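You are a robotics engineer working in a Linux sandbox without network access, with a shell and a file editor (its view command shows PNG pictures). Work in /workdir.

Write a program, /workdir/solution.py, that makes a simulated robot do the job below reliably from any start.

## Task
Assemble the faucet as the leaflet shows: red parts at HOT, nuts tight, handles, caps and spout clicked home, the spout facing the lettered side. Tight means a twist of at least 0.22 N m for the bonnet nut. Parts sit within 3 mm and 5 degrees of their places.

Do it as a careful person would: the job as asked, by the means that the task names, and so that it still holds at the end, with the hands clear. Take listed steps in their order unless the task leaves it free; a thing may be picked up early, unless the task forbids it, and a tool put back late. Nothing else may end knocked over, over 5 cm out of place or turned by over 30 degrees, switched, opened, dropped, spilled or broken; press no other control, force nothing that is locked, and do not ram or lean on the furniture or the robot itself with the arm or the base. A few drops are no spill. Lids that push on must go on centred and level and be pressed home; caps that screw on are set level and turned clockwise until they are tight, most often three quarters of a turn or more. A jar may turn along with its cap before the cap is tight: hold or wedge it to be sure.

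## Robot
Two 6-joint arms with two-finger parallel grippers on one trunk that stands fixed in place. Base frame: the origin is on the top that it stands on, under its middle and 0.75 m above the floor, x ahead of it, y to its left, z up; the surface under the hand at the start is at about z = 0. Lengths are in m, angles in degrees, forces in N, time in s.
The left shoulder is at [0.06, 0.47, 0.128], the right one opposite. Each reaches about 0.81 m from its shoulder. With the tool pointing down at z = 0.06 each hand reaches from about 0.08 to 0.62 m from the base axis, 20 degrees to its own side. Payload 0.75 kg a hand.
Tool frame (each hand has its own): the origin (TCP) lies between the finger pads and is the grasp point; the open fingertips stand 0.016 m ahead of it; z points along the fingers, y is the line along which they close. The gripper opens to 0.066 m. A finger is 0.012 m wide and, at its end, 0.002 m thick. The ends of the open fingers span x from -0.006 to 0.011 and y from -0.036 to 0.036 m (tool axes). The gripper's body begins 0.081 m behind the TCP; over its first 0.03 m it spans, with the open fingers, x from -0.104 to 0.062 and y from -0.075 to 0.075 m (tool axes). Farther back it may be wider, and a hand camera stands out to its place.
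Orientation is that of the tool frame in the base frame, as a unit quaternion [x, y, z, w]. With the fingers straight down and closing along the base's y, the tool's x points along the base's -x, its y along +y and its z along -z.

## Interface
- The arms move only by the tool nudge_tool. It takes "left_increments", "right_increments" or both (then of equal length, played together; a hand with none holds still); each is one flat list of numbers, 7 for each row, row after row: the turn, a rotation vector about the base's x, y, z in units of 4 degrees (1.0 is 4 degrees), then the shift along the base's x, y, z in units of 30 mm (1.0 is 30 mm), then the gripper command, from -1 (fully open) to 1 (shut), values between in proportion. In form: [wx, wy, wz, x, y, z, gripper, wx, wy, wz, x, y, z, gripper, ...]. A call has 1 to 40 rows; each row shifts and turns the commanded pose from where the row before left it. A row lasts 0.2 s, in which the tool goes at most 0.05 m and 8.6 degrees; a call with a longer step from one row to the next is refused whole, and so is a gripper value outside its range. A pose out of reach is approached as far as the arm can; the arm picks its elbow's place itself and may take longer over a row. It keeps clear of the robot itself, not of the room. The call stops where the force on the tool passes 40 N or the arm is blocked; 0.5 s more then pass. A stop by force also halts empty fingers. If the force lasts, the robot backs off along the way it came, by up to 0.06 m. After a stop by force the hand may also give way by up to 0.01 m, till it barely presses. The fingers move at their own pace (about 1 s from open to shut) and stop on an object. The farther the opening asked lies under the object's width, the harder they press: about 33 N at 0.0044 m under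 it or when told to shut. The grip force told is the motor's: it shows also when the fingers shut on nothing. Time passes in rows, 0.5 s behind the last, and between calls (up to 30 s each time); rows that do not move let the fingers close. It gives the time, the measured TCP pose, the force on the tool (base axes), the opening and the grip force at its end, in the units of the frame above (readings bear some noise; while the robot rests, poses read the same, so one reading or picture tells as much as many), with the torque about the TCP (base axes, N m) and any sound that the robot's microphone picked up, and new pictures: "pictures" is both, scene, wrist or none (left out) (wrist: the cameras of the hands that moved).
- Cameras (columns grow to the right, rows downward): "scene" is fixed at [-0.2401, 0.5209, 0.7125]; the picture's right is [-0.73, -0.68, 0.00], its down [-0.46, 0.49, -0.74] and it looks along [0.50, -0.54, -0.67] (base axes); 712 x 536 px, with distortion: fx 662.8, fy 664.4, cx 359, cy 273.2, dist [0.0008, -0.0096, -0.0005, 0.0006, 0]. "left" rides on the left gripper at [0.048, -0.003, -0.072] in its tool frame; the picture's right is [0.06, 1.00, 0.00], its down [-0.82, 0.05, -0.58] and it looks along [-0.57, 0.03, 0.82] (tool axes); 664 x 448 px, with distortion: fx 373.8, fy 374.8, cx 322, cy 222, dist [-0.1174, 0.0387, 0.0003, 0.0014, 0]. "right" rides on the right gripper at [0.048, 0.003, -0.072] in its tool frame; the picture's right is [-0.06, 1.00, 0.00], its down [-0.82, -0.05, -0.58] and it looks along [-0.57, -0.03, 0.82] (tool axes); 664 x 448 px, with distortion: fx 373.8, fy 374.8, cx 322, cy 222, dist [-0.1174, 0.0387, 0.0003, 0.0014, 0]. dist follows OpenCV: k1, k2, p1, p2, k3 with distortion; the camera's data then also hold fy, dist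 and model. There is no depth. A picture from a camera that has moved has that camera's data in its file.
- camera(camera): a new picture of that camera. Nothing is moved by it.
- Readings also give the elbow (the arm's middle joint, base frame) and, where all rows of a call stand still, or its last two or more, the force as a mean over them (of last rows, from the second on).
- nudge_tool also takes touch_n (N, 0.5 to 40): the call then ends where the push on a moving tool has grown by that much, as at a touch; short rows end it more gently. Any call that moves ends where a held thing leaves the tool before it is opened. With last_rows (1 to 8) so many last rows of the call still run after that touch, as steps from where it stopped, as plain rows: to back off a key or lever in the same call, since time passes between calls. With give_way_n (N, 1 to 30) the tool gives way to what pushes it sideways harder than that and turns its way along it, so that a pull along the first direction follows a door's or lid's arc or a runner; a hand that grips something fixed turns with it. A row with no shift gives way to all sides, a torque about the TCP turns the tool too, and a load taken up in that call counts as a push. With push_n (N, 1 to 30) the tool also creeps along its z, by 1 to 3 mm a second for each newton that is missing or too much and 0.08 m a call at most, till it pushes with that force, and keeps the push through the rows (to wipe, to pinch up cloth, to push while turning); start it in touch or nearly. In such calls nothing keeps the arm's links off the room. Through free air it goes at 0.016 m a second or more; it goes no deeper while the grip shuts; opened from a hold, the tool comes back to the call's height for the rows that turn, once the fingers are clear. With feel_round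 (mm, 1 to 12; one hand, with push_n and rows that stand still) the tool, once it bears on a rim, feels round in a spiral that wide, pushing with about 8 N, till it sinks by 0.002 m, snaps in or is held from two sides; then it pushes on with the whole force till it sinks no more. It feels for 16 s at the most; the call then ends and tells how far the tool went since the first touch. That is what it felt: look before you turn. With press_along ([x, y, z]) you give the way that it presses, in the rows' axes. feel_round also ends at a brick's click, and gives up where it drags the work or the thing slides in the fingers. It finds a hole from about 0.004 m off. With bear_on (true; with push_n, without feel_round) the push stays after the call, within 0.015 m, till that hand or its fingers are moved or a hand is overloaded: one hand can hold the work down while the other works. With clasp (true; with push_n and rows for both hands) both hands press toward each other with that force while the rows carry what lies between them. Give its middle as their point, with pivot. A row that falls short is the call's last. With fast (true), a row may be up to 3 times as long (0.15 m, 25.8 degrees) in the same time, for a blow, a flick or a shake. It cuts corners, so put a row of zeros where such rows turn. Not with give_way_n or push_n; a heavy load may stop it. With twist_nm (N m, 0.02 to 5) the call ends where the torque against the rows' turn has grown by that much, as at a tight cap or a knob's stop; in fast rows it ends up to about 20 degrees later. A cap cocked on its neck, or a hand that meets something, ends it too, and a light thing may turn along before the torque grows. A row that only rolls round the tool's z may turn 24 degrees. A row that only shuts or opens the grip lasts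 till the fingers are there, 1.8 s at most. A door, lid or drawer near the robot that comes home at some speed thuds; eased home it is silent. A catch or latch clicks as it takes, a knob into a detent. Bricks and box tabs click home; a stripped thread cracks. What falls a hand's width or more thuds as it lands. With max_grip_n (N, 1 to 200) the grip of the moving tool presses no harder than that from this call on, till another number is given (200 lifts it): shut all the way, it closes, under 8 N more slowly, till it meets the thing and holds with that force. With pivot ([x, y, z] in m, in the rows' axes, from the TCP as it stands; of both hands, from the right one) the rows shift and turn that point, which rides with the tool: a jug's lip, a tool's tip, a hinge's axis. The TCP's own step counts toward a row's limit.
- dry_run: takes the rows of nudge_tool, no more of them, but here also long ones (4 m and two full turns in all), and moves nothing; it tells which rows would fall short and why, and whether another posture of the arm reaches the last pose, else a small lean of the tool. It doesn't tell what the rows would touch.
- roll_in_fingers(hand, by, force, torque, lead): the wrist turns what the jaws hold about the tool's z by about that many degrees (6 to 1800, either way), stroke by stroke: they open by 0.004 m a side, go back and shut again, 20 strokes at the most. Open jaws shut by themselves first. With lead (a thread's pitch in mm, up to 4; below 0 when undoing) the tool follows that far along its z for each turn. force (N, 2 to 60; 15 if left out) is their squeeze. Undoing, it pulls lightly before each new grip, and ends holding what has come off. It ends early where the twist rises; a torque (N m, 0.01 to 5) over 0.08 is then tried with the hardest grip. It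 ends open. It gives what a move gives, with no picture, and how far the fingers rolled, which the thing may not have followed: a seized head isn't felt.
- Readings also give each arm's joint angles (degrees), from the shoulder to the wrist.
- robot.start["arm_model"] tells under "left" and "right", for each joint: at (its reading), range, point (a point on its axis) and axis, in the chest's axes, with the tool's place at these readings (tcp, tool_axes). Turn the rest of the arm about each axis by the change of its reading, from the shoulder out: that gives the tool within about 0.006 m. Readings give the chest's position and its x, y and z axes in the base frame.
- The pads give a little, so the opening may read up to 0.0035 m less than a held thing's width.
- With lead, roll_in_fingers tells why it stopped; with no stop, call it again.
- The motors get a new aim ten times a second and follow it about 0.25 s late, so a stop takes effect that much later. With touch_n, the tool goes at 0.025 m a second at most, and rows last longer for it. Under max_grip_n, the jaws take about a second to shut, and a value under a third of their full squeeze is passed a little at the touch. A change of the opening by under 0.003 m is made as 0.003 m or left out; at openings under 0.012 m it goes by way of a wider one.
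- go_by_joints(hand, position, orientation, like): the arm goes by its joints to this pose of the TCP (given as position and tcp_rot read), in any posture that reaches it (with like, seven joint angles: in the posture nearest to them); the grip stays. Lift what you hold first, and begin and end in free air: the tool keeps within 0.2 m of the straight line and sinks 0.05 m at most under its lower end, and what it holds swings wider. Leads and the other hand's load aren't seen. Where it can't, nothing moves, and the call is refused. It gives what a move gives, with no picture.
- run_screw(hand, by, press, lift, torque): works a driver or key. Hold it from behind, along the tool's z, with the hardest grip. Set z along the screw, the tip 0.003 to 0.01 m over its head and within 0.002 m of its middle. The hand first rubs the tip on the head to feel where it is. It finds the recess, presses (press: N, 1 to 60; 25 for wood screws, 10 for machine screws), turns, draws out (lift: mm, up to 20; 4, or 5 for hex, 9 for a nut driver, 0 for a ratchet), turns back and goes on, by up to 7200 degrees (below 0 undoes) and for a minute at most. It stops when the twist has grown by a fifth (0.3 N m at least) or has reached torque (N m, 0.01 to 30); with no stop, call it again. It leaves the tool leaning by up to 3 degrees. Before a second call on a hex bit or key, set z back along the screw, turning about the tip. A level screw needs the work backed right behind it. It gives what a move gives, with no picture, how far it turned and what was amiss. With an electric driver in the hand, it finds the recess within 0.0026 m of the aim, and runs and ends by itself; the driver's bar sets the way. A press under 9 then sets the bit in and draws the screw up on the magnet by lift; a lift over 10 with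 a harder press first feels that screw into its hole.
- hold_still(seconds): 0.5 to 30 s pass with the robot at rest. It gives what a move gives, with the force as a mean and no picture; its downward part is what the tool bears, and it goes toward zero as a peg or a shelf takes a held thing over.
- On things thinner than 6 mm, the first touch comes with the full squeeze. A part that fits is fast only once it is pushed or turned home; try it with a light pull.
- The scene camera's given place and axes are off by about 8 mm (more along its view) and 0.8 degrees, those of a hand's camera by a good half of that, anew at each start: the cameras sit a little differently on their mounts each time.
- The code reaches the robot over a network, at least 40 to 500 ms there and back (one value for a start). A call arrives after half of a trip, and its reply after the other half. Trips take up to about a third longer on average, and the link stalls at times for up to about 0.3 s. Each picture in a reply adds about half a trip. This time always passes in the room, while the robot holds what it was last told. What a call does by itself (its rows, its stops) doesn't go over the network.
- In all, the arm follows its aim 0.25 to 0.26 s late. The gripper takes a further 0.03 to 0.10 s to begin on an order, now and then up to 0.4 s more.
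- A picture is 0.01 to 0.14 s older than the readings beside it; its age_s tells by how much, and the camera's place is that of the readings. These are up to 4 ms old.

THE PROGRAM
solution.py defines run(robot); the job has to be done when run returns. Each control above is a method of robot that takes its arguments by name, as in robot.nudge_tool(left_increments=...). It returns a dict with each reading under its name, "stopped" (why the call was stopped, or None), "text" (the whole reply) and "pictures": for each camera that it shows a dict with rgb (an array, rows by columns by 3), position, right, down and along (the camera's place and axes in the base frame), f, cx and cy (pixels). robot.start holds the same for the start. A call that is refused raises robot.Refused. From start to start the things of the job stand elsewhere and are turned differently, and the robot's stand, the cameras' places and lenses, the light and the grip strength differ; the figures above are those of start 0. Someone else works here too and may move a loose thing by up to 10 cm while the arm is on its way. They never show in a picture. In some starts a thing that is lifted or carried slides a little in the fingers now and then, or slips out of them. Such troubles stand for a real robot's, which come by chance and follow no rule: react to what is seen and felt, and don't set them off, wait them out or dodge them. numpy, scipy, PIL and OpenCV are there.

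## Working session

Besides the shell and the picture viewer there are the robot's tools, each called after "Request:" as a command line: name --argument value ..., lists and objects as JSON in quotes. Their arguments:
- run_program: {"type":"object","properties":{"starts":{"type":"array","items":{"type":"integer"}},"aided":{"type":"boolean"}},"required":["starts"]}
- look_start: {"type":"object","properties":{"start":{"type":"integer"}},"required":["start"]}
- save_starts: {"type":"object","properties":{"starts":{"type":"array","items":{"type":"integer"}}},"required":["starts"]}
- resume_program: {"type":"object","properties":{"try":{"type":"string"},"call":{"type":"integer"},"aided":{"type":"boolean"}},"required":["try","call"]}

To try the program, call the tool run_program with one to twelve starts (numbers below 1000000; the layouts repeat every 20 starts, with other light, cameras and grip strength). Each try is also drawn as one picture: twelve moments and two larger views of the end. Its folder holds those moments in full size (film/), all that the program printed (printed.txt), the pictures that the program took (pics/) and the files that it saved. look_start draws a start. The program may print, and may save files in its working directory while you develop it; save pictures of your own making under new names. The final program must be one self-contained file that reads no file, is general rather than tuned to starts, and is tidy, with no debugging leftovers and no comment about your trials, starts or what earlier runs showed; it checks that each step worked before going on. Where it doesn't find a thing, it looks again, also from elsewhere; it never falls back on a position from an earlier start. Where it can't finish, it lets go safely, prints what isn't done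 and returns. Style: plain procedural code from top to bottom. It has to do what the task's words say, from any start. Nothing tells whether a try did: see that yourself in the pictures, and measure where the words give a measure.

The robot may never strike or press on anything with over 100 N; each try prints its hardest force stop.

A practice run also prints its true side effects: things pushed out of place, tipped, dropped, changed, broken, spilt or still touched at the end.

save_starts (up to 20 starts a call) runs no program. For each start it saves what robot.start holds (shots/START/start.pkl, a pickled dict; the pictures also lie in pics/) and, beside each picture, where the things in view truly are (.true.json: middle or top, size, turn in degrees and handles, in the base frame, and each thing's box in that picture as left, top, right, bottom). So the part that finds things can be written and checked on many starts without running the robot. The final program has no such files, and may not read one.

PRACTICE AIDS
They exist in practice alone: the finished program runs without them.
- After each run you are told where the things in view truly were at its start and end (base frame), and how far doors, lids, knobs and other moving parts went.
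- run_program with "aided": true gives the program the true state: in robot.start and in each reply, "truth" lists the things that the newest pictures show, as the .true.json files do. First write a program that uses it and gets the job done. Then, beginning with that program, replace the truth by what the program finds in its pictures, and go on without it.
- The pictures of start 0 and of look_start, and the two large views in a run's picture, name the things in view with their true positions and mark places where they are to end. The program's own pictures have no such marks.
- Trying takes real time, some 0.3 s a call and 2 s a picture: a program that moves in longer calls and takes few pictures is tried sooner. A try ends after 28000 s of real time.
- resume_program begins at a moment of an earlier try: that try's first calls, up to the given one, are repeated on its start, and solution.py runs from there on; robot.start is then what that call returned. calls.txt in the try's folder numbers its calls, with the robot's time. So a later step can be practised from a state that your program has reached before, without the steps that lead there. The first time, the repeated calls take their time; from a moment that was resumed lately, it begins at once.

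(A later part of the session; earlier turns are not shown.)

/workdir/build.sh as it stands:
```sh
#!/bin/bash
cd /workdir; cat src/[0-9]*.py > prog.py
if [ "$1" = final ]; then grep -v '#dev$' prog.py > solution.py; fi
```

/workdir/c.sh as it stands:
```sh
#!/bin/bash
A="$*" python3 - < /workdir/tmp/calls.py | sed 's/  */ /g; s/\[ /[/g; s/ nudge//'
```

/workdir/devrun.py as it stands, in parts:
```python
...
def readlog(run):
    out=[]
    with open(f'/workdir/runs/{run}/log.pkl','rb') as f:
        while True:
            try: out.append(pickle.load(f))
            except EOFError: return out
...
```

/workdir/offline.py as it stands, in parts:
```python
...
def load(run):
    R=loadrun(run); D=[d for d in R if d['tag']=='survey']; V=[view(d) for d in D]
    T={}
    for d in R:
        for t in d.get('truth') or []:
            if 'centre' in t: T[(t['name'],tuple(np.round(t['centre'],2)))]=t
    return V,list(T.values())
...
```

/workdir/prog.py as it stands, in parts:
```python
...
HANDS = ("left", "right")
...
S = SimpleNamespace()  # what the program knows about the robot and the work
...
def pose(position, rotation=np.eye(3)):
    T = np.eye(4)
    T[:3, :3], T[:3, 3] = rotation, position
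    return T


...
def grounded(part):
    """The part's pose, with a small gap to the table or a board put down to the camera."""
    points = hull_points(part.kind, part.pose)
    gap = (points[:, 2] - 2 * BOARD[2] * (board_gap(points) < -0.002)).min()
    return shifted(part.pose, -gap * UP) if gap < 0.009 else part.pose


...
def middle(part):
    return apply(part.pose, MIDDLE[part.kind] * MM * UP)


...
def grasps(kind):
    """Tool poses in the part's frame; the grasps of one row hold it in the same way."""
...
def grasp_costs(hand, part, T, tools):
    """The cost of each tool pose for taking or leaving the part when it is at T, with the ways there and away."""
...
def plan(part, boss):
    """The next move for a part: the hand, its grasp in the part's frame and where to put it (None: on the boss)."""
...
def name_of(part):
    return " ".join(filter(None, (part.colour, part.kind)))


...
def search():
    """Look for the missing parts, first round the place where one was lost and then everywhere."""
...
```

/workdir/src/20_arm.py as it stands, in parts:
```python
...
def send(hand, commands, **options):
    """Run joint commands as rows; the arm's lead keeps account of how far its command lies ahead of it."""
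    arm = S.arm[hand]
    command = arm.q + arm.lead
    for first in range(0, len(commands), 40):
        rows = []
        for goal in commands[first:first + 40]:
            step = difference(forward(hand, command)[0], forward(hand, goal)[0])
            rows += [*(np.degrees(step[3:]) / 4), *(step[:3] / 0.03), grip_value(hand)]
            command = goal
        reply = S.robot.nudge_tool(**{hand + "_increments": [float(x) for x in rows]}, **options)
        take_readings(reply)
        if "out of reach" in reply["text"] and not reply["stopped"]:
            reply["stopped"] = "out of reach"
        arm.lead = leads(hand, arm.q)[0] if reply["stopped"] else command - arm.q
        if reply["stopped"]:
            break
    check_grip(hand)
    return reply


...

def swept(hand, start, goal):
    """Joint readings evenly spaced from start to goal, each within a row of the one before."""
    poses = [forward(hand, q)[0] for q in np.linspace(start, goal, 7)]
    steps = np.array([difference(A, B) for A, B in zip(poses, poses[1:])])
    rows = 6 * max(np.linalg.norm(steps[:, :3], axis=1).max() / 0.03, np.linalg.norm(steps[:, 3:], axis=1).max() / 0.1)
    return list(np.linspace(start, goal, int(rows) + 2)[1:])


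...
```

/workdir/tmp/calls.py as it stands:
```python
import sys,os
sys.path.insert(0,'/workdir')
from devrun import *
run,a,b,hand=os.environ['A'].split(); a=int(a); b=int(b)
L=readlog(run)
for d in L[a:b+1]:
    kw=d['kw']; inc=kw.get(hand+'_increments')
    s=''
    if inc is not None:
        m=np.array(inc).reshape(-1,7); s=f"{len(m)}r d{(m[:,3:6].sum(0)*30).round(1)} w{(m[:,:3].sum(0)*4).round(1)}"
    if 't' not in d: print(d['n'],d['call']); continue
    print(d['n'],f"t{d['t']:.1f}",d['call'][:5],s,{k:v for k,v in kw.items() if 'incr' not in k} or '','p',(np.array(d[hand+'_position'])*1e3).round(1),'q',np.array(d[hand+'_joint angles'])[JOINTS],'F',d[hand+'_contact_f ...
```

View /workdir/tmp/a.png

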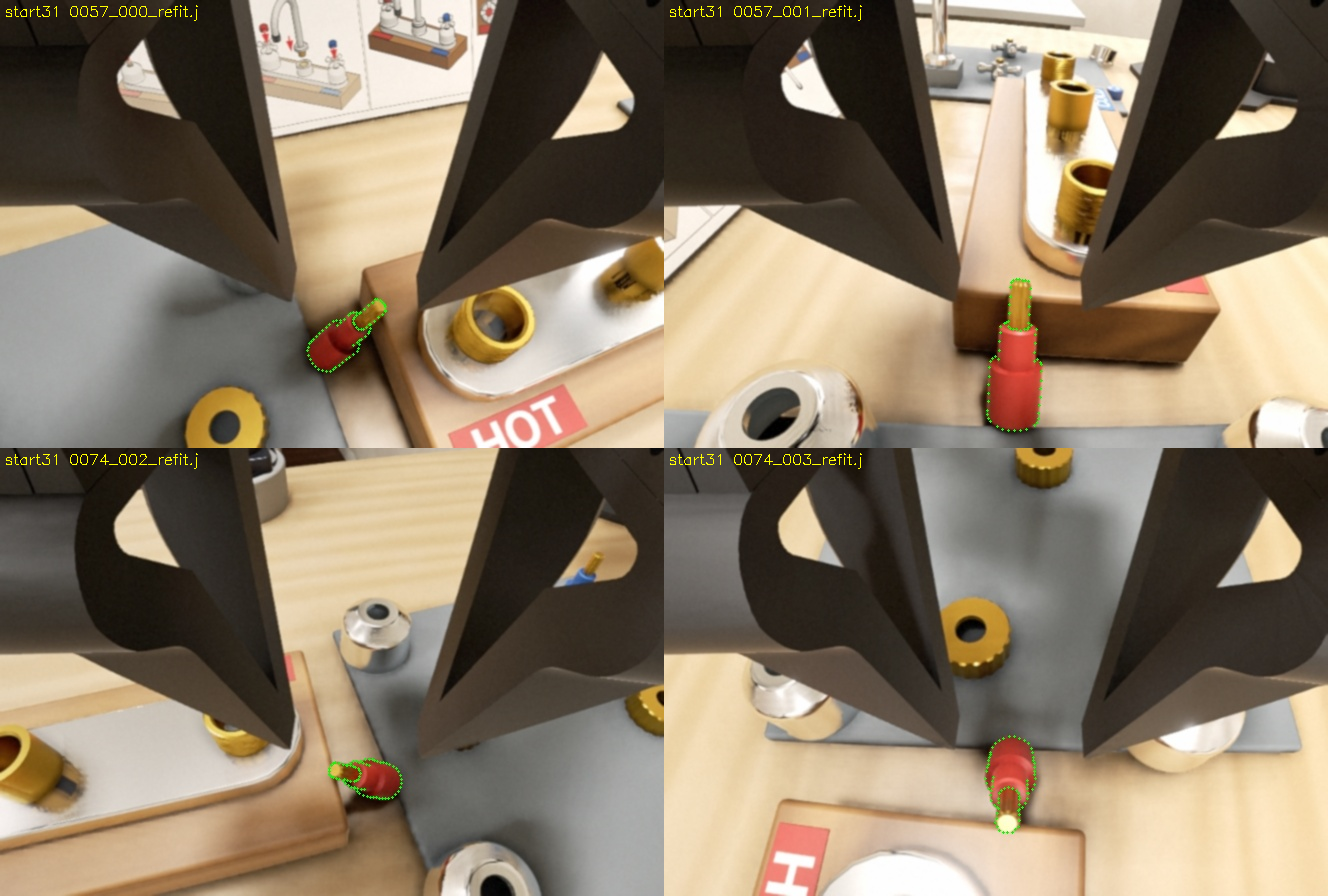

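```bash
cd /workdir; cat > tmp/t.py <<'EOF'
import glob,re
for d in sorted(glob.glob('/workdir/runs/02[567]_*')):
    kind=None
    for l in open(d+'/dev.txt'):
        m=re.search(r'PLAN (?:red |blue )?(\w+)',l)
        if m: kind=m.group(1)
        if ' held ' in l:
            l=re.sub(r' +',' ',l).replace('[ ','[')
            m=re.search(r'\[(\d+) t\d+\] held (\S+) (\S+) \[(.*?)\] \[(.*?)\].* w(\S+) g\S+ ?(?:TRUTH d\[(.*?)\] tilt (\S+) vs (\S+))?',l)
            if not m: print('??',l); continue
            n,share,what,dp,ev,w,td,t1,t2=m.groups()
            bad=td and (max(abs(float(x)) for x in td.split())>4 or abs(float(t1)-float(t2))>5)
            if what=='LOOSE' or bad:
                dp=[round(float(x)) for x in dp.split()]
                print(d[-11:].replace('start',''),n,kind,share,what,dp,'['+ev.replace(' ','')+']','|',td,t1,t2)
EOF
python3 - < tmp/t.py; cat runs/02[567]_*/dev.txt | grep -c " held "
```

```text
/025_0 116 valve 0.73 LOOSE [-5, 0, 3, 0, 1, 0] [12,19,10,12] | 0.9 2.2 1.1 1 1
/025_0 143 valve 0.57 LOOSE [-2, 0, 6, 0, 2, 0] [8,8,9,6] | -0.7 -0.3 4.5 1 2
/025_0 145 valve 0.39 firm [2, 0, 0, 0, 1, 0] [8,6,1,7] | -0.4 -0.2 4.2 1 2
/025_0 602 bell 0.63 LOOSE [7, 0, -7, 0, 29, -1] [-1,14,14,-9] | -1.1 9.6 -0.5 31 32
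/025_0 838 handle 0.53 LOOSE [1, 0, 1, 0, 4, 0] [10,8,4,22] | -1.7 2.9 1.5 1 3
/025_0 865 handle 0.5 LOOSE [-2, 0, 0, 0, -8, 0] [15,12,13,18] | -1.8 2. 1.1 5 8
/025_0 933 handle 0.45 firm [0, 0, 1, 0, -1, -1] [20,12,17,-3] | 5.9 -2.1 1.  1 1
/025_0 1060 handle 0.47 firm [-1, 0, 0, 0, 0, 0] [24,15,-4,-7] | -2.2 4.4 -0.  1 0
/025_1 120 valve 0.72 LOOSE [-4, 0, 4, 0, -3, 0] [14,15,13,13] | 0.7 -1.3 4.5 13 16
/025_1 513 sleeve 0.37 LOOSE [-2, 0, 3, 1, -14, 2] [-4,-7,2,1] | -1.7 -0.4 7.7 4 18
/025_1 515 sleeve 0.36 firm [0, 0, 0, 0, 0, 0] [7,6,-11,-19] | 1.7 -1.6 6.3 17 2
/025_1 545 sleeve 0.32 firm [0, 0, 0, 0, 0, 0] [3,0,0,-2] | 0.8 -3.5 6.1 20 1
/025_1 565 sleeve 0.48 LOOSE [3, 0, -5, -1, 24, 2] [10,-21,14,4] | 0.1 -2.6 2.5 24 24
/025_1 567 sleeve 0.69 LOOSE [4, 0, -3, 0, 1, -1] [30,34,-6,-3] | 1.3 -4.3 -0.7 1 2
/025_1 611 bell 0.62 firm [0, 0, 0, 1, -2, -1] [39,26,26,-7] | 3.9 -2.7 -4.3 0 1
025_19 413 sleeve 0.49 LOOSE [-7, 0, 5, 0, -13, 0] [-2,16,15,-9] | -1.5 -3.4 1.2 13 14
025_19 436 sleeve 0.55 LOOSE [-2, 0, -5, 1, -23, 2] [-7,-5,21,-3] | 0.3 -0.5 -0.3 27 23
?? [644 t1190] >> nudge_tool stopped in row 22 (left hand): the held thing left the tool; the commanded pose is now the thud

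?? [779 t1362] >> nudge_tool stopped in row 3 (left hand): the held thing left the tool; the commanded pose is now the None

025_19 795 handle 0.54 LOOSE [2, 0, 10, 0, 9, 0] [-1,22,23,21] | -1.4 2.8 6.  1 9
025_19 797 handle 0.55 LOOSE [-3, 0, -1, 0, -9, -1] [21,21,25,14] | -1. -4.7 4.6 8 8
025_19 822 handle 0.56 LOOSE [0, 0, -3, 0, 3, 0] [16,26,9,11] | -0.2 1.7 -0.1 8 4
025_19 1033 cap 0.69 LOOSE [2, 0, -3, 0, 6, 1] [3,10,10,14] | 0.9 0.7 -3.2 177 169
025_19 1067 cap 1.0 LOOSE [-3, 0, 7, 0, 2, 0] [10,10,8,10] | 0.3 -1.2 6.2 91 85
025_19 1069 cap 0.81 firm [0, 0, 0, 0, 0, 0] [15,8,10,7] | 1. 1.1 5.1 100 94
025_19 1096 cap 1.0 LOOSE [1, 0, 4, 0, 11, 0] [4,12,12,11] | 0.3 -1.4 0.4 7 5
/025_3 551 sleeve 0.61 firm [0, 0, 0, 0, 0, 0] [40,29,1,30] | 0.9 8.2 -0.7 1 1
/025_3 813 handle 0.56 LOOSE [-2, 0, 4, -1, 2, -1] [21,26,13,9] | -2.1 3.7 3.  1 3
/025_3 816 handle 0.46 LOOSE [-2, 0, 5, 0, -1, 0] [11,14,9,11] | 4.1 -3.5 8.8 3 3
/025_3 936 cap 0.54 LOOSE [1, 0, -1, 0, 14, 0] [6,7,6,0] | 2.3 0.8 -2.3 179 166
/025_3 969 cap 0.9 LOOSE [-2, 0, 4, 0, 0, 0] [8,8,11,11] | 1.3 -0.4 3.4 90 91
/025_5 67 valve 0.35 LOOSE [-9, 0, 4, 0, -22, 0] [-3,-2,0,0] | 0. -7.7 2.4 1 23
/025_5 69 valve 0.6 LOOSE [3, 0, -1, 0, 24, 0] [6,11,12,-1] | 0.1 0.3 0.7 21 22
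/025_5 470 sleeve 0.54 LOOSE [-4, 0, 2, -1, -4, -2] [20,21,13,-7] | 0.6 0.5 3.6 1 2
/025_5 587 bell 0.64 firm [0, 0, 0, 0, -1, 0] [42,23,30,-3] | -1.4 -10.6 -0.9 1 1
/025_5 589 bell 0.51 firm [0, 0, 0, 0, 0, 0] [26,21,-9,-6] | -4.8 -36.1 -0.7 1 1
/025_5 595 bell 0.52 firm [0, 0, 0, 0, 0, 0] [27,18,-11,-7] | -4.4 -36.4 -0.8 2 1
/025_5 601 bell 0.52 firm [0, 0, 0, 0, 0, 0] [27,18,-10,17] | -3.4 -22.7 -0.8 2 1
/025_5 640 bell 0.36 LOOSE [3, 0, 0, 0, 27, 0] [-1,0,-12,-4] | -2.5 -27.6 -1.2 63 27
/025_5 642 bell 0.56 LOOSE [1, 0, -4, 0, 26, 0] [9,11,3,0] | -4.2 -23.9 -0.6 35 25
/025_5 826 bell 0.39 LOOSE [0, 0, 1, 0, 1, -1] [-5,4,-12,3] | -0.3 -2. 3.4 0 1
/025_5 828 bell 0.48 LOOSE [-3, 0, -2, 0, -9, 2] [1,4,13,-2] | 1.6 -1.3 1.5 3 8
/025_5 830 bell 0.48 firm [0, 0, 0, 0, 0, 0] [22,10,-1,10] | 0.9 -0.7 0.8 8 0
/025_5 860 bell 0.49 firm [0, 0, 0, 0, 0, 0] [23,9,11,-1] | 1. -0.6 0.8 6 0
/025_5 989 handle 0.57 LOOSE [2, 0, 0, 0, 6, 0] [25,25,24,27] | 0.4 -0.2 1.  2 8
/025_5 1238 spout 0.31 LOOSE [-21, 0, 4, 0, -14, -1] [-7,-6,-22,-21] | 5.9 -0.3 14.6 8 13
/025_5 1240 spout 0.44 firm [0, 0, 0, 0, 0, 0] [22,-2,-12,-1] | 10.2 -1.7 13.1 6 0
026_22 813 handle 0.69 LOOSE [2, 0, -1, 0, 5, -1] [22,42,41,40] | 2.8 -1.1 2.  0 5
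026_22 936 cap 1.0 firm [0, 0, 0, 0, 0, 0] [24,15,12,14] | 12.4 1.1 -1.1 0 0
026_24 234 nut 0.33 LOOSE [-8, 0, 1, 0, -23, 0] [-8,-14,-2,-8] | 0.9 0.7 5.  68 23
026_24 236 nut 0.74 LOOSE [-6, 0, -9, 0, -45, 0] [-1,31,4,30] | 1.7 -0.8 0.2 48 47
026_24 293 nut 0.35 LOOSE [-6, 0, 0, 0, -31, 0] [-6,-1,-3,0] | 5.4 -6.5 0.6 29 31
026_24 485 nut 0.56 LOOSE [-3, 0, 1, 0, -7, 0] [16,18,19,19] | -2. 0.2 2.7 0 7
026_24 487 nut 0.48 firm [0, 0, 0, 0, 1, 0] [19,11,10,14] | -1.6 1.3 3.  7 1
026_24 594 sleeve 0.74 LOOSE [0, 0, -2, 0, -3, 1] [23,12,13,29] | 1.2 -0. 0.6 20 17
026_24 773 bell 0.46 LOOSE [1, 0, -2, 0, 14, 0] [-1,9,11,10] | -2.9 0.4 0.6 2 14
026_24 775 bell 0.43 firm [0, 0, 0, 0, 1, 0] [16,13,-2,4] | 0.7 -3.1 0.2 12 4
026_24 782 bell 0.42 firm [0, 0, 0, 0, 1, 0] [15,10,7,-3] | -0.5 -2.3 0.3 14 1
026_24 789 bell 0.49 LOOSE [-1, 0, -1, 0, -12, 1] [11,15,-4,0] | -0.7 0.9 -0.8 14 12
026_24 909 handle 0.59 LOOSE [1, 0, -1, 0, -6, 0] [27,28,25,25] | 3.7 1.6 1.4 6 6
026_26 481 bell 0.47 firm [0, 0, 0, 0, 0, 0] [22,17,21,3] | -4.6 -2. 1.2 1 1
026_26 655 handle 0.49 LOOSE [-2, 0, 4, -1, 4, 0] [14,15,11,17] | -5.5 3.8 7.6 1 4
026_26 657 handle 0.43 firm [0, 0, 0, 0, 1, 0] [18,13,9,4] | -4.2 -1.6 4.9 1 3
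026_26 743 handle 0.35 firm [0, 0, 0, 0, 0, 0] [6,4,0,4] | -6.1 -1.2 4.4 3 0
026_26 795 handle 0.47 firm [1, 0, 0, 0, 0, -1] [24,8,10,13] | 0.7 0.8 2.8 13 1
026_26 925 cap 0.54 LOOSE [-1, 0, 1, 0, 9, -1] [6,6,7,8] | 1.3 0. 1.4 180 171
026_26 959 cap 0.41 firm [0, 0, 0, 0, 0, 0] [8,7,1,3] | 1.4 -1.6 -3.7 169 11
026_26 1155 cap 0.67 LOOSE [-1, 0, -1, 0, 9, 0] [11,12,11,12] | -1.9 0. 0.2 172 168
026_26 1177 cap 0.54 LOOSE [2, 0, -3, 0, 26, 0] [3,6,7,5] | -0.9 1.1 -3.8 179 154
026_26 1179 cap 0.6 LOOSE [-2, 0, 4, 0, -4, 0] [6,3,11,3] | -3. 1.2 3.9 78 100
026_26 1196 cap 0.71 LOOSE [-4, 0, 12, 0, 13, 0] [8,5,7,9] | 1.3 3.4 16.3 90 98
026_26 1199 cap 0.5 firm [0, 0, 0, 0, -1, 0] [10,8,2,5] | 5.2 13.1 4.8 3 10
026_26 1259 spout 0.73 LOOSE [0, 0, -1, 1, 0, 1] [52,54,42,4] | 0.8 0.6 2.3 2 2
026_26 1457 spout 0.58 firm [1, 0, 0, 0, 1, 1] [31,-1,0,7] | 6.3 2.3 1.3 4 3
026_26 1547 spout 0.44 firm [2, 0, 0, 0, 1, 1] [15,7,5,4] | 5.3 4.3 1.6 3 1
026_26 1621 spout 0.6 LOOSE [0, 0, -4, 0, 0, 0] [16,22,19,10] | -0.5 0.1 0.2 3 3
026_27 484 sleeve 0.73 LOOSE [0, 0, -4, 0, 0, 2] [3,24,22,21] | 4.9 0.2 0.4 20 15
026_27 515 sleeve 0.75 firm [1, 0, -1, 0, 1, 1] [59,46,46,9] | 4.5 2.1 -1.4 0 2
?? [610 t1110] >> nudge_tool stopped in row 3 (left hand): the held thing left the tool; the commanded pose is now the None

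026_27 675 handle 0.52 LOOSE [3, 0, 3, 0, 6, 1] [1,5,19,21] | 1.4 0.2 0.8 3 7
026_27 746 handle 0.46 LOOSE [3, 0, 3, 0, 12, -1] [-2,9,7,14] | 2.8 1.5 1.5 3 11
026_27 748 handle 0.43 firm [0, 0, -1, 0, -1, -2] [18,14,11,6] | 1.2 -0.5 2.  7 0
026_27 1081 spout 0.55 LOOSE [0, 0, 4, 0, -1, 1] [23,14,24,5] | 2.5 4. 0.4 0 3
026_27 1083 spout 0.63 LOOSE [6, 0, 0, 0, 4, 0] [0,28,26,8] | 4.6 1.9 1.3 3 2
026_27 1088 spout 0.6 firm [1, 0, 0, 0, 0, 0] [36,11,29,27] | 1. -4.7 1.2 2 0
026_28 480 sleeve 0.41 firm [1, 0, -1, 1, 2, 1] [13,3,13,-5] | 4.2 -0.5 0.2 16 14
026_28 579 sleeve 0.3 LOOSE [-10, 0, -4, 0, -28, 1] [-11,-4,-9,-10] | 5.6 -14.6 13.5 78 30
026_28 584 sleeve 0.26 firm [0, 0, 0, 0, 0, 0] [1,-10,-12,-10] | 5.4 -18.3 4.7 49 0
026_28 657 sleeve 0.05 firm [-2, 0, 0, 0, 1, 1] [-11,-13,-17,-14] | 5.6 -18.5 7.8 61 1
026_29 668 handle 0.64 LOOSE [0, 0, 3, -1, 0, 0] [28,33,33,35] | -0.6 0.6 4.8 1 2
026_29 671 handle 0.52 firm [0, 0, 0, 0, 0, -2] [31,22,24,25] | -2.2 -1.7 4.3 1 4
026_29 769 cap 0.99 firm [0, 0, 0, 0, -1, 0] [24,14,16,14] | 17.9 7.2 -0.1 0 1
026_29 987 spout 0.65 firm [0, 0, 0, 0, 0, -2] [76,-19,-3,-12] | -5. -0.5 1.6 3 2
026_29 1023 spout 0.46 LOOSE [7, -1, 1, 0, 3, 0] [21,17,17,23] | -1.8 1.3 0.9 4 3
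026_30 229 nut 0.45 LOOSE [-7, 0, 0, 0, -32, 1] [-5,6,9,9] | 0.6 0.2 0.7 31 32
026_30 517 sleeve 0.57 LOOSE [-3, 0, 3, -1, 0, 3] [22,24,13,-3] | -0.4 -2.7 1.5 2 2
026_30 928 handle 0.5 firm [-1, 0, 0, -1, 2, -1] [32,21,12,20] | -2. -0.7 4.5 2 2
026_30 1216 cap 0.69 firm [2, 0, 0, 0, 0, 0] [17,12,12,8] | 0.1 0.6 -2.7 163 52
026_30 1218 cap 0.79 LOOSE [-2, 0, 6, 0, -22, 0] [9,8,9,10] | -1.8 1.6 2.  127 20
026_30 1220 cap 1.0 LOOSE [1, 0, -8, 0, -33, 1] [12,18,10,18] | 2.1 1.3 -5.5 147 33
026_30 1253 cap 0.67 firm [0, 0, 0, 0, 0, 0] [14,9,7,8] | -1.4 -0.9 -2.3 173 5
026_30 1278 cap 0.69 LOOSE [2, 0, -2, 0, 1, 1] [14,10,9,15] | -0.3 -1. -3.3 178 176
026_30 1305 cap 1.0 LOOSE [0, 0, 0, 0, 5, 0] [12,10,11,16] | 0.5 -1.2 0.3 2 2
026_30 1372 cap 0.82 LOOSE [-5, 0, 2, 0, -39, 0] [7,12,8,7] | 0.4 -0.4 0.6 59 39
026_30 1374 cap 1.0 firm [0, 0, 0, 0, 0, 0] [27,12,12,12] | 0.9 0. 0.8 23 3
026_30 1446 cap 0.49 firm [-2, 0, 0, 0, 0, 0] [10,5,5,6] | -0.1 1.4 1.1 56 0
026_31 88 valve 0.17 firm [-1, 0, 0, 0, 1, 0] [3,-4,-2,0] | 0.1 9.1 6.8 17 34
026_31 518 sleeve 0.79 LOOSE [-2, 0, -3, 0, -11, 0] [24,26,23,29] | -1.5 0.5 -0.7 15 15
026_31 594 sleeve 0.07 firm [0, 0, 0, 0, 0, 0] [-9,-20,-15,-19] | 5.3 -4. 8.1 62 1
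026_34 115 valve 0.62 LOOSE [-5, 0, 4, 0, -9, 0] [6,9,15,14] | -0.6 0.7 -1.  31 30
?? [312 t711] >> nudge_tool stopped in row 10 (left hand): the held thing left the tool; the commanded pose is now the thud

026_34 605 bell 0.46 LOOSE [0, 0, -3, 0, 3, 0] [7,10,12,-7] | -0. -0.5 0.7 4 4
026_34 607 bell 0.49 LOOSE [0, 0, -3, 0, -1, 0] [13,15,3,-1] | 0.5 -0.2 -1.5 3 3
?? [651 t1294] >> nudge_tool stopped in row 4 (right hand): the held thing left the tool; the commanded pose is now the None

026_34 748 handle 0.59 LOOSE [-4, 0, 3, 0, -7, -2] [12,24,27,25] | 2.8 0.5 2.7 9 7
026_34 751 handle 0.68 LOOSE [1, 0, 2, 0, 4, -2] [28,38,19,35] | 1.4 -1.2 4.5 2 6
?? [323 t665] >> nudge_tool stopped in row 3 (left hand): the held thing left the tool; the commanded pose is now the None

026_35 565 bell 0.58 LOOSE [2, 0, 4, 0, 6, -1] [11,20,19,23] | 0.7 -1.4 0.3 4 5
026_35 683 handle 0.47 LOOSE [-2, 0, -1, 0, 2, 0] [-7,15,2,6] | -0.2 0. 0.3 5 2
026_35 815 cap 0.96 firm [0, 0, 0, 0, 0, 0] [25,9,12,9] | 1.2 -0.1 -0.7 1 7
026_35 817 cap 0.89 firm [0, 0, 0, 0, 0, 1] [18,10,8,16] | -0.5 -0.5 -1.6 9 2
026_35 879 cap 0.73 LOOSE [-8, 0, -7, 0, -40, 1] [1,6,6,9] | 0.5 -5.5 -1.6 42 39
026_35 990 spout 0.23 LOOSE [-71, 0, -35, 0, -37, -1] [-23,-18,-18,-24] | -24.5 -1.6 16.6 2 36
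026_35 994 spout 0.35 LOOSE [36, 0, 25, -2, 24, 3] [-14,-9,-10,0] | -2.3 -9.3 2.5 27 24
026_35 999 spout 0.34 firm [-2, 0, 0, -1, -1, 2] [5,-16,-18,-11] | 0.1 -9.1 -0.5 3 2
026_35 1061 spout 0.26 LOOSE [-1, 0, -3, -2, 2, 3] [-14,-10,-28,-18] | 1.3 -11. -9.3 1 3
026_35 1066 spout 0.21 firm [1, 0, 0, 0, 0, 0] [-6,-15,-12,-26] | 1.1 -10.8 -10.4 3 2
026_35 1155 spout 0.21 firm [1, 0, 0, 0, 0, 0] [-6,-22,-16,-36] | 3.4 -4.5 -16.1 13 0
026_35 1222 spout 0.11 firm [0, 0, 0, 1, 1, -2] [-14,-25,-35,-33] | -1.8 -0.5 -21.1 20 4
026_35 1224 spout 0.16 firm [0, 0, 0, 1, 0, 0] [-10,-23,-28,-29] | 3.3 -0. -20.8 20 2
026_35 1226 spout 0.41 LOOSE [-33, 0, 0, -1, -14, 1] [-16,-6,-4,9] | -4.3 8.8 2.5 23 17
026_35 1231 spout 0.3 firm [0, 0, 0, 0, 0, 0] [0,-2,-6,-10] | -4.2 7.2 5.4 7 0
026_35 1268 spout 0.3 firm [1, 0, 0, 0, 1, 0] [1,-3,-4,0] | -4.7 9.3 9.3 5 1
026_35 1304 spout 0.35 LOOSE [6, 0, 8, 0, 0, 1] [-11,1,-14,-11] | -1.2 1.7 18.1 3 1
026_35 1309 spout 0.38 firm [0, 0, 0, 1, -1, -1] [12,-2,7,-13] | 0.6 0.2 18.6 3 1
026_35 1352 spout 0.44 LOOSE [-2, 0, 6, -1, -1, 1] [-8,2,14,-8] | 1.7 2.9 27.7 2 4
026_36 315 nut 0.61 firm [0, 0, 0, 0, 1, 0] [28,-5,24,24] | -7.2 -1.2 0.8 0 1
026_36 693 bell 0.61 LOOSE [2, 0, 0, 0, 6, 0] [19,11,19,11] | 0. 2.1 -0.1 6 5
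026_36 781 handle 0.53 LOOSE [-4, 0, 4, 0, 2, -1] [18,18,23,8] | -4.9 4.6 5.6 2 3
026_36 783 handle 0.48 firm [0, 0, 0, 0, 0, 2] [25,13,11,24] | -2.1 -2.1 5.4 0 1
026_36 872 handle 0.48 firm [0, 0, 0, 0, 0, 3] [26,19,10,15] | -2.5 -2.4 4.5 1 1
026_36 1037 cap 0.98 LOOSE [-2, 0, 0, 0, -18, 0] [5,12,13,12] | 0.7 0.5 0.5 19 18
026_36 1114 spout 0.23 LOOSE [-79, 0, -33, 0, -37, 0] [-24,-32,-19,-17] | 1.6 -32.1 19.  3 40
026_36 1116 spout 0.18 firm [-2, 0, 0, 0, 0, 0] [-14,-28,-29,-22] | 1.9 -14.2 38.1 37 0
026_36 1120 spout 0.23 LOOSE [-6, 0, 7, 0, -1, 0] [-22,-21,-25,-16] | -8.5 9.7 47.3 37 4
026_36 1125 spout 0.27 firm [1, 0, 0, 0, 0, 0] [-3,-19,-21,-18] | -7.7 8.3 33.9 26 1
?? [312 t640] >> nudge_tool stopped in row 7 (right hand): the held thing left the tool; the commanded pose is now the thud

026_38 337 nut 0.4 firm [0, 0, 0, 0, -1, 0] [11,10,-3,1] | 1.2 1.9 -1.9 179 1
026_38 339 nut 0.41 LOOSE [-4, 0, 5, 0, -25, 0] [4,-5,5,4] | -1.1 1.2 4.4 177 23
026_38 341 nut 0.41 firm [0, 0, 0, 0, 0, 0] [12,-1,4,0] | 0. 1.6 4.1 155 2
026_38 347 nut 0.41 firm [0, 0, 0, 0, 0, 0] [12,0,-3,-2] | -0.7 1.1 3.8 154 1
026_38 353 nut 0.39 firm [0, 0, 0, 0, 0, 0] [11,0,-2,-3] | -1. 1.3 4.1 158 0
026_38 381 nut 0.34 firm [0, 0, 0, 0, 0, 0] [6,5,0,5] | 0.5 -0.4 -1.6 180 4
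026_38 383 nut 0.35 firm [0, 0, 0, 0, 0, 0] [6,-4,-2,-5] | -0.6 1. -0.2 176 1
026_38 390 nut 0.31 firm [0, 0, 0, 0, -1, 0] [4,3,0,1] | 0.2 1.2 -1.1 179 1
026_38 399 nut 0.31 firm [0, 0, -1, 0, -2, 0] [3,0,-2,-4] | -0.7 1. -1.  179 1
026_38 931 bell 0.63 LOOSE [1, 0, 0, 0, 6, 0] [28,4,28,28] | -0.1 0.5 -0.1 6 6
026_38 1019 handle 0.57 LOOSE [-1, 0, 0, 0, 2, -1] [32,19,28,33] | -2.8 -0.1 3.1 1 3
026_38 1156 cap 0.95 LOOSE [-6, 0, 6, 0, -16, 0] [12,13,12,12] | 1.8 -1.3 2.4 48 15
026_38 1161 cap 1.0 firm [0, 0, 0, 0, 0, 0] [22,11,11,9] | -0.4 -5.1 4.3 32 1
026_38 1190 cap 0.95 firm [0, 0, 0, 0, 0, 0] [21,11,11,10] | -2.8 -4.5 4.2 41 0
026_38 1270 cap 0.9 LOOSE [-1, 0, 5, 0, 29, 1] [11,9,11,10] | -8.5 0.1 4.2 35 11
026_38 1272 cap 0.95 firm [0, 0, 0, 0, 0, 0] [20,11,11,10] | -6.6 -2.2 4.7 30 0
026_38 1293 cap 0.9 firm [0, 0, 0, 0, 0, 0] [19,12,11,10] | -4.3 -2.6 4.5 29 1
026_38 1316 cap 0.8 firm [0, 0, 0, 0, 0, 0] [17,15,11,15] | -3.9 -3.3 5.1 37 0
026_38 1408 spout 0.42 LOOSE [-2, 1, 8, 0, -2, -1] [8,16,2,-9] | -0.8 -0.5 8.1 3 1
026_38 1411 spout 0.54 LOOSE [2, 0, -3, 0, 2, 0] [36,42,37,35] | 0.7 0.8 5.  5 4
027_36 324 nut 0.56 firm [-1, 0, 0, 0, 1, 0] [24,21,-7,18] | -6.1 -1.1 1.5 0 1
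027_36 498 sleeve 0.48 LOOSE [-9, 0, 6, 0, -33, 0] [6,14,4,7] | -3.1 -0.4 9.4 13 45
027_36 500 sleeve 0.47 firm [0, 0, 0, 0, -1, 0] [22,12,13,12] | 5.7 -1.8 9.4 35 1
027_36 584 sleeve 0.37 LOOSE [-4, 0, 5, 0, -9, 0] [-3,2,-1,-2] | 6.7 -4.3 16.4 27 9
027_36 848 handle 0.56 LOOSE [2, 0, 3, 1, 6, 0] [-2,22,26,23] | 0.2 2.9 0.2 0 7
756
```

```bash
cd /workdir; python3 - <<'EOF'
p='src/20_arm.py'; s=open(p).read()
s=s.replace("""    command = arm.q + arm.lead
    for first in""","""    command = arm.q + arm.lead
    commands = [q for a, b in zip([command] + commands, commands) for q in swept(hand, a, b, 1.4)]
    for first in""")
s=s.replace("def swept(hand, start, goal):","def swept(hand, start, goal, stride=1.0):")
s=s.replace("return list(np.linspace(start, goal, int(rows) + 2)[1:])","return list(np.linspace(start, goal, int(rows / stride) + 2)[1:])")
open(p,'w').write(s)
EOF
./build.sh; cat > tmp/t.py <<'EOF'
from offline import *
import time
c=pickle.load(open('runs/027_start31/ck_tr85.pkl','rb')); vars(S).update(c['state'])
for p in S.parts+S.phantoms: print(name_of(p),(middle(p)*1e3).round(),p.pose[:3,2].round(2),round(getattr(p,'score',0),2))
p=S.phantoms[-1]; S.parts.append(p)
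tools=grasps('valve')
for h in HANDS:
    T=grounded(p); c=grasp_costs(h,p,T,T@tools); print(h,np.isfinite(c).sum(),c.min())
    S2=S.parts; S.parts=[p]; c=grasp_costs(h,p,T,T@tools); print(' alone',np.isfinite(c).sum(),c.min()); S.parts=S2
t=time.time(); print(plan(p,'hot'),time.time()-t)
EOF
python3 - < tmp/t.py; ./c.sh 027_start36 484 488 right; grep -o '"stopped.*' /dev/null; python3 - <<'EOF'
import sys; sys.path.insert(0,'/workdir')
from devrun import readlog
L=readlog('027_start36'); print(L[486]['text'][:700]); print(L[265]['text'][:500])
EOF
```

```text
blue valve [234. 243.  25.] [-0.  0.  1.] 1.21
blue cap [ 219. -336.   15.] [-0.  0.  1.] 1.12
red cap [ 293. -418.   15.] [-0.  0.  1.] 1.06
spout [ 428. -337.   36.] [-0.01 -0.04  1.  ] 0.94
nut [338. 243.  14.] [-0.  0.  1.] 1.11
sleeve [ 196. -535.   15.] [-0.18 -0.24  0.95] 1.1
handle [ 360. -361.   21.] [0. 0. 1.] 1.09
bell [233.  73.  24.] [-0. -0.  1.] 1.08
nut [308. 104.  15.] [-0.  0.  1.] 1.08
bell [402.  73.  25.] [0. 0. 1.] 1.06
handle [ 354. -485.   18.] [ 0. -0.  1.] 0.86
red valve [331.  40.  20.] [ 0.03 -0.57  0.82] 1.34
red valve [331.  40.  20.] [ 0.03 -0.58  0.81] 0.7
red valve [367.  79.  16.] [-0.07  1.   -0.02] 1.27
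left 0 inf
 alone 56 0.18949949228240714
right 0 inf
 alone 11 6.619531643501773
None 2.3140530586242676
484 t1111.7 1r d[0. 0. 0.] w[0. 0. 0.] {'pictures': 'wrist'} p [141. -322.4 76.6] q [65.5 -25.2 145.1 -4. 65.4 53.3] F [-0.2, -0.3, 1.5] w 60.0 
485 t1113.0 2r d[2.3 -0.7 -23.4] w[5.6 -4.5 0.4] p [142.8 -324.2 49.7] q [67.1 -25.8 151.6 -6.9 54.3 57.7] F [1.9, 2.0, 0.5] w 60.0 
486 t1114.0 3r d[3.5 -3.9 -25.7] w[-1.1 0.4 0.6] p [143.3 -323.7 46.3] q [67. -25.7 152.4 -7.1 52.7 57.4] F [-0.3, 0.0, 2.5] w 60.0 
487 t1114.8 1r d[1. 2.4 2.8] w[0.7 -0.3 0. ] p [143.4 -324.4 45.8] q [66.9 -25.7 152.5 -7.2 52.6 57.5] F [-0.6, -2.0, -0.4] w 60.0 
488 t1116.1 3r d[-8.2 0. 44.5] w[0. 0.4 0.4] p [135.9 -327.3 86.2] q [68.8 -32.3 147.7 -6.1 64.9 57. ] F [0.6, 0.2, -1.6] w 60.0 
t: 1114.0
left_position: [0.3195, 0.3481, 0.3055]
left_tcp_rot: [-0.026, 0.999, -0.026, -0.015]
left_contact_force: [0.1, 0.1, 0.5]
left_ft_torque: [-0.01, 0.0, 0.04]
left_grip_width: 0.057
left_grip_force: 0.1
left_joint angles: [22.7, -11.9, 0.0, 88.2, 3.6, 104.1, 26.5]
left_elbow: [0.0571, 0.4709, 0.4338]
right_position: [0.1433, -0.3237, 0.0463]
right_tcp_rot: [-0.12, 0.992, -0.017, 0.047]
right_contact_force: [-0.3, 0.0, 2.5]
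right_ft_torque: [-0.09, 0.06, -0.01]
right_grip_width: 0.06
right_grip_force: 0.1
right_joint angles: [67.0, -25.7, 0.0, 152.4, -7.1, 52.7, 57.4]
right_elbow: [0.03, -0.5409, 0.4239]
right hand out of reach, approached as far as the arm can: row 1 (row 1: the arm 
t: 599.3
left_position: [0.3187, 0.3495, 0.303]
left_tcp_rot: [-0.022, 0.999, -0.027, -0.017]
left_contact_force: [-0.2, -0.1, -0.6]
left_mean force: [-0.08, -0.11, 0.07]
left_ft_torque: [0.01, 0.01, -0.01]
left_grip_width: 0.057
left_grip_force: 0.0
left_joint angles: [22.4, -12.2, 0.0, 89.0, 3.8, 103.7, 25.8]
left_elbow: [0.055, 0.4721, 0.4342]
right_position: [0.2879, 0.0075, 0.093]
right_tcp_rot: [0.808, 0.589, -0.007, -0.021]
right_contact_force: [3.4, 5.2, -0.5]
right_mean force: [2.34, 4.
```

```bash
cd /workdir; python3 - <<'EOF'
import sys,glob,re; sys.path.insert(0,'/workdir')
from devrun import readlog
L=readlog('027_start36'); t=L[486]['text']; print(t[t.index('right hand out'):][:400]); t=L[265]['text']; print(t[t.index('right_elbow'):][:600])
import numpy as np
for d in sorted(glob.glob('runs/02[567]_*')):
    L=readlog(d[5:]); mx={h:max(r[h+'_joint angles'][3] for r in L if h+'_joint angles' in r) for h in('left','right')}
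    for r in L:
        if 'out of reach' in r.get('text',''):
            t=r['text']; h='left' if 'left hand out' in t else 'right'
            print(d[5:],r['n'],r[h+'_joint angles'],r[h+'_position'],re.sub(r'.*out of reach, approached as far as the arm can: ','',t,flags=re.S)[:110].replace('\n',' '))
    print(d[5:],mx)
EOF
./c.sh 027_start36 260 268 right
```

```text
right hand out of reach, approached as far as the arm can: row 1 (row 1: the arm would meet the robot's body; short by 0.004 m and 0.0 degrees)
right joints allow a turn about the tool's z of: [0.0, -110.0]
chest position: [0.0, 0.0001, 0.128]
chest axes: [[1.0, 0.0, 0.0], [0.0, 1.0, 0.0], [0.0, 0.0, 1.0]]
right_elbow: [0.162, -0.2642, 0.33]
chest position: [0.0, 0.0001, 0.128]
chest axes: [[1.0, 0.0, 0.0], [0.0, 1.0, 0.0], [0.0, 0.0, 1.0]]
fingers rolled: 140.0
strokes: 2
stopped: the grip shut on nothing
025_start0 {'left': 145.5, 'right': 145.6}
025_start1 {'left': 126.1, 'right': 156.4}
025_start19 {'left': 149.1, 'right': 139.1}
025_start3 {'left': 140.4, 'right': 145.9}
025_start5 {'left': 139.4, 'right': 151.1}
026_start22 650 [75.7, 40.0, 0.0, 20.7, 7.9, 126.0, 77.2] [0.1563, -0.0033, 0.2693] row 25 (row 25: joint 5 at its end (1 is at the shoulder); short by 0.005 m and 3.0 degrees) right joints allo
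026_start22 {'left': 142.4, 'right': 153.0}
026_start24 {'left': 138.2, 'right': 152.6}
026_start26 {'left': 146.6, 'right': 152.6}
026_start27 {'left': 138.7, 'right': 148.4}
026_start28 468 [-9.2, -30.7, 0.0, 155.3, 3.4, 49.9, -49.7] [0.2241, -0.4875, 0.0476] row 1 (row 1: the arm would meet the robot's body; short by 0.008 m and 1.0 degrees) right joints allow a turn
026_start28 {'left': 127.0, 'right': 155.3}
026_start29 {'left': 147.6, 'right': 153.5}
026_start30 {'left': 154.0, 'right': 155.3}
026_start31 {'left': 137.5, 'right': 147.6}
026_start34 {'left': 138.5, 'right': 149.1}
026_start35 804 [38.4, -10.0, 0.0, 145.9, -5.7, 65.4, -31.5] [0.1839, -0.3948, 0.033] row 3 (row 3: the arm would meet the robot's body; short by 0.004 m and 0.0 degrees) right joints allow a turn
026_start35 {'left': 135.1, 'right': 151.2}
026_start36 {'left': 145.1, 'right': 152.8}
026_start38 {'left': 142.2, 'right': 154.4}
027_start24 {'left': 88.7, 'right': 88.9}
027_start30 {'left': 88.8, 'right': 89.0}
027_start31 {'left': 98.3, 'right': 121.7}
027_start36 486 [67.0, -25.7, 0.0, 152.4, -7.1, 52.7, 57.4] [0.1433, -0.3237, 0.0463] row 1 (row 1: the arm would meet the robot's body; short by 0.004 m and 0.0 degrees) right joints allow a turn
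027_start36 {'left': 134.6, 'right': 152.5}
260 t571.6 2r d[1.8 -2. 44.8] w[-0. 0.4 -1. ] p [284.7 -12. 121.6] q [62.7 32.9 62.1 3.1 85.5 6.9] F [-0.2, -0.7, -1.4] w 57.1 
261 t572.7 1r d[-0.2 3.3 -19. ] w[-1.5 0.3 0.2] p [286.2 -10.5 123.4] q [62.7 32.9 61.8 2.7 85.2 7.1] F [0.1, -2.2, -0.5] w 57.1 
262 t573.6 1r d[0. 0. 0.] w[0. 0. 0.] {'pictures': 'wrist'} p [286.1 -10.4 123.3] q [62.8 32.9 61.8 2.7 85.2 7.1] F [-1.3, -2.1, -0.1] w 57.1 
263 t575.2 4r d[-3.3 -2.6 -37.4] w[-1.2 1.1 0.4] p [283.9 -10.2 91.8] q [62.9 34.5 65.2 3.1 81.3 6.9] F [0.0, -0.3, 0.7] w 57.1 
264 t576.1 1r d[3.9 -2. -1.5] w[-0.2 -0.3 -0.3] p [285.4 -11.1 89.7] q [62.7 34.5 65.5 3. 80.9 6.8] F [1.2, 1.0, 2.0] w 57.1 
265 t599.3 roll_ {'hand': 'right', 'by': 180, 'force': 20, 'torque': 0.3, 'lead': 1.5} p [287.9 7.5 93. ] q [63.5 37.5 59.6 2.5 82.5 171.1] F [3.4, 5.2, -0.5] w 0.0 the grip shu
266 t601.4 3r d[0. 0. 0.] w[0. 0. 0.] p [287.6 7.1 92.3] q [63.5 37.5 59.7 2.5 82.5 171.1] F [1.4, 2.0, 0.4] w 55.6 
267 t608.7 33r d[-3.2 -22. 35.1] w[4.4 -9.7 163.3] p [283.2 -15.2 116. ] q [62.9 31.9 65. 2.5 83.2 6.9] F [1.1, 1.7, 0.1] w 55.6 
268 t609.6 1r d[2.3 7.4 -14.2] w[-1.6 1.6 0. ] p [284.6 -9.5 120.5] q [62.8 33.2 61.9 3.1 85.1 6.8] F [-2.5, -4.1, -2.1] w 55.6 
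```

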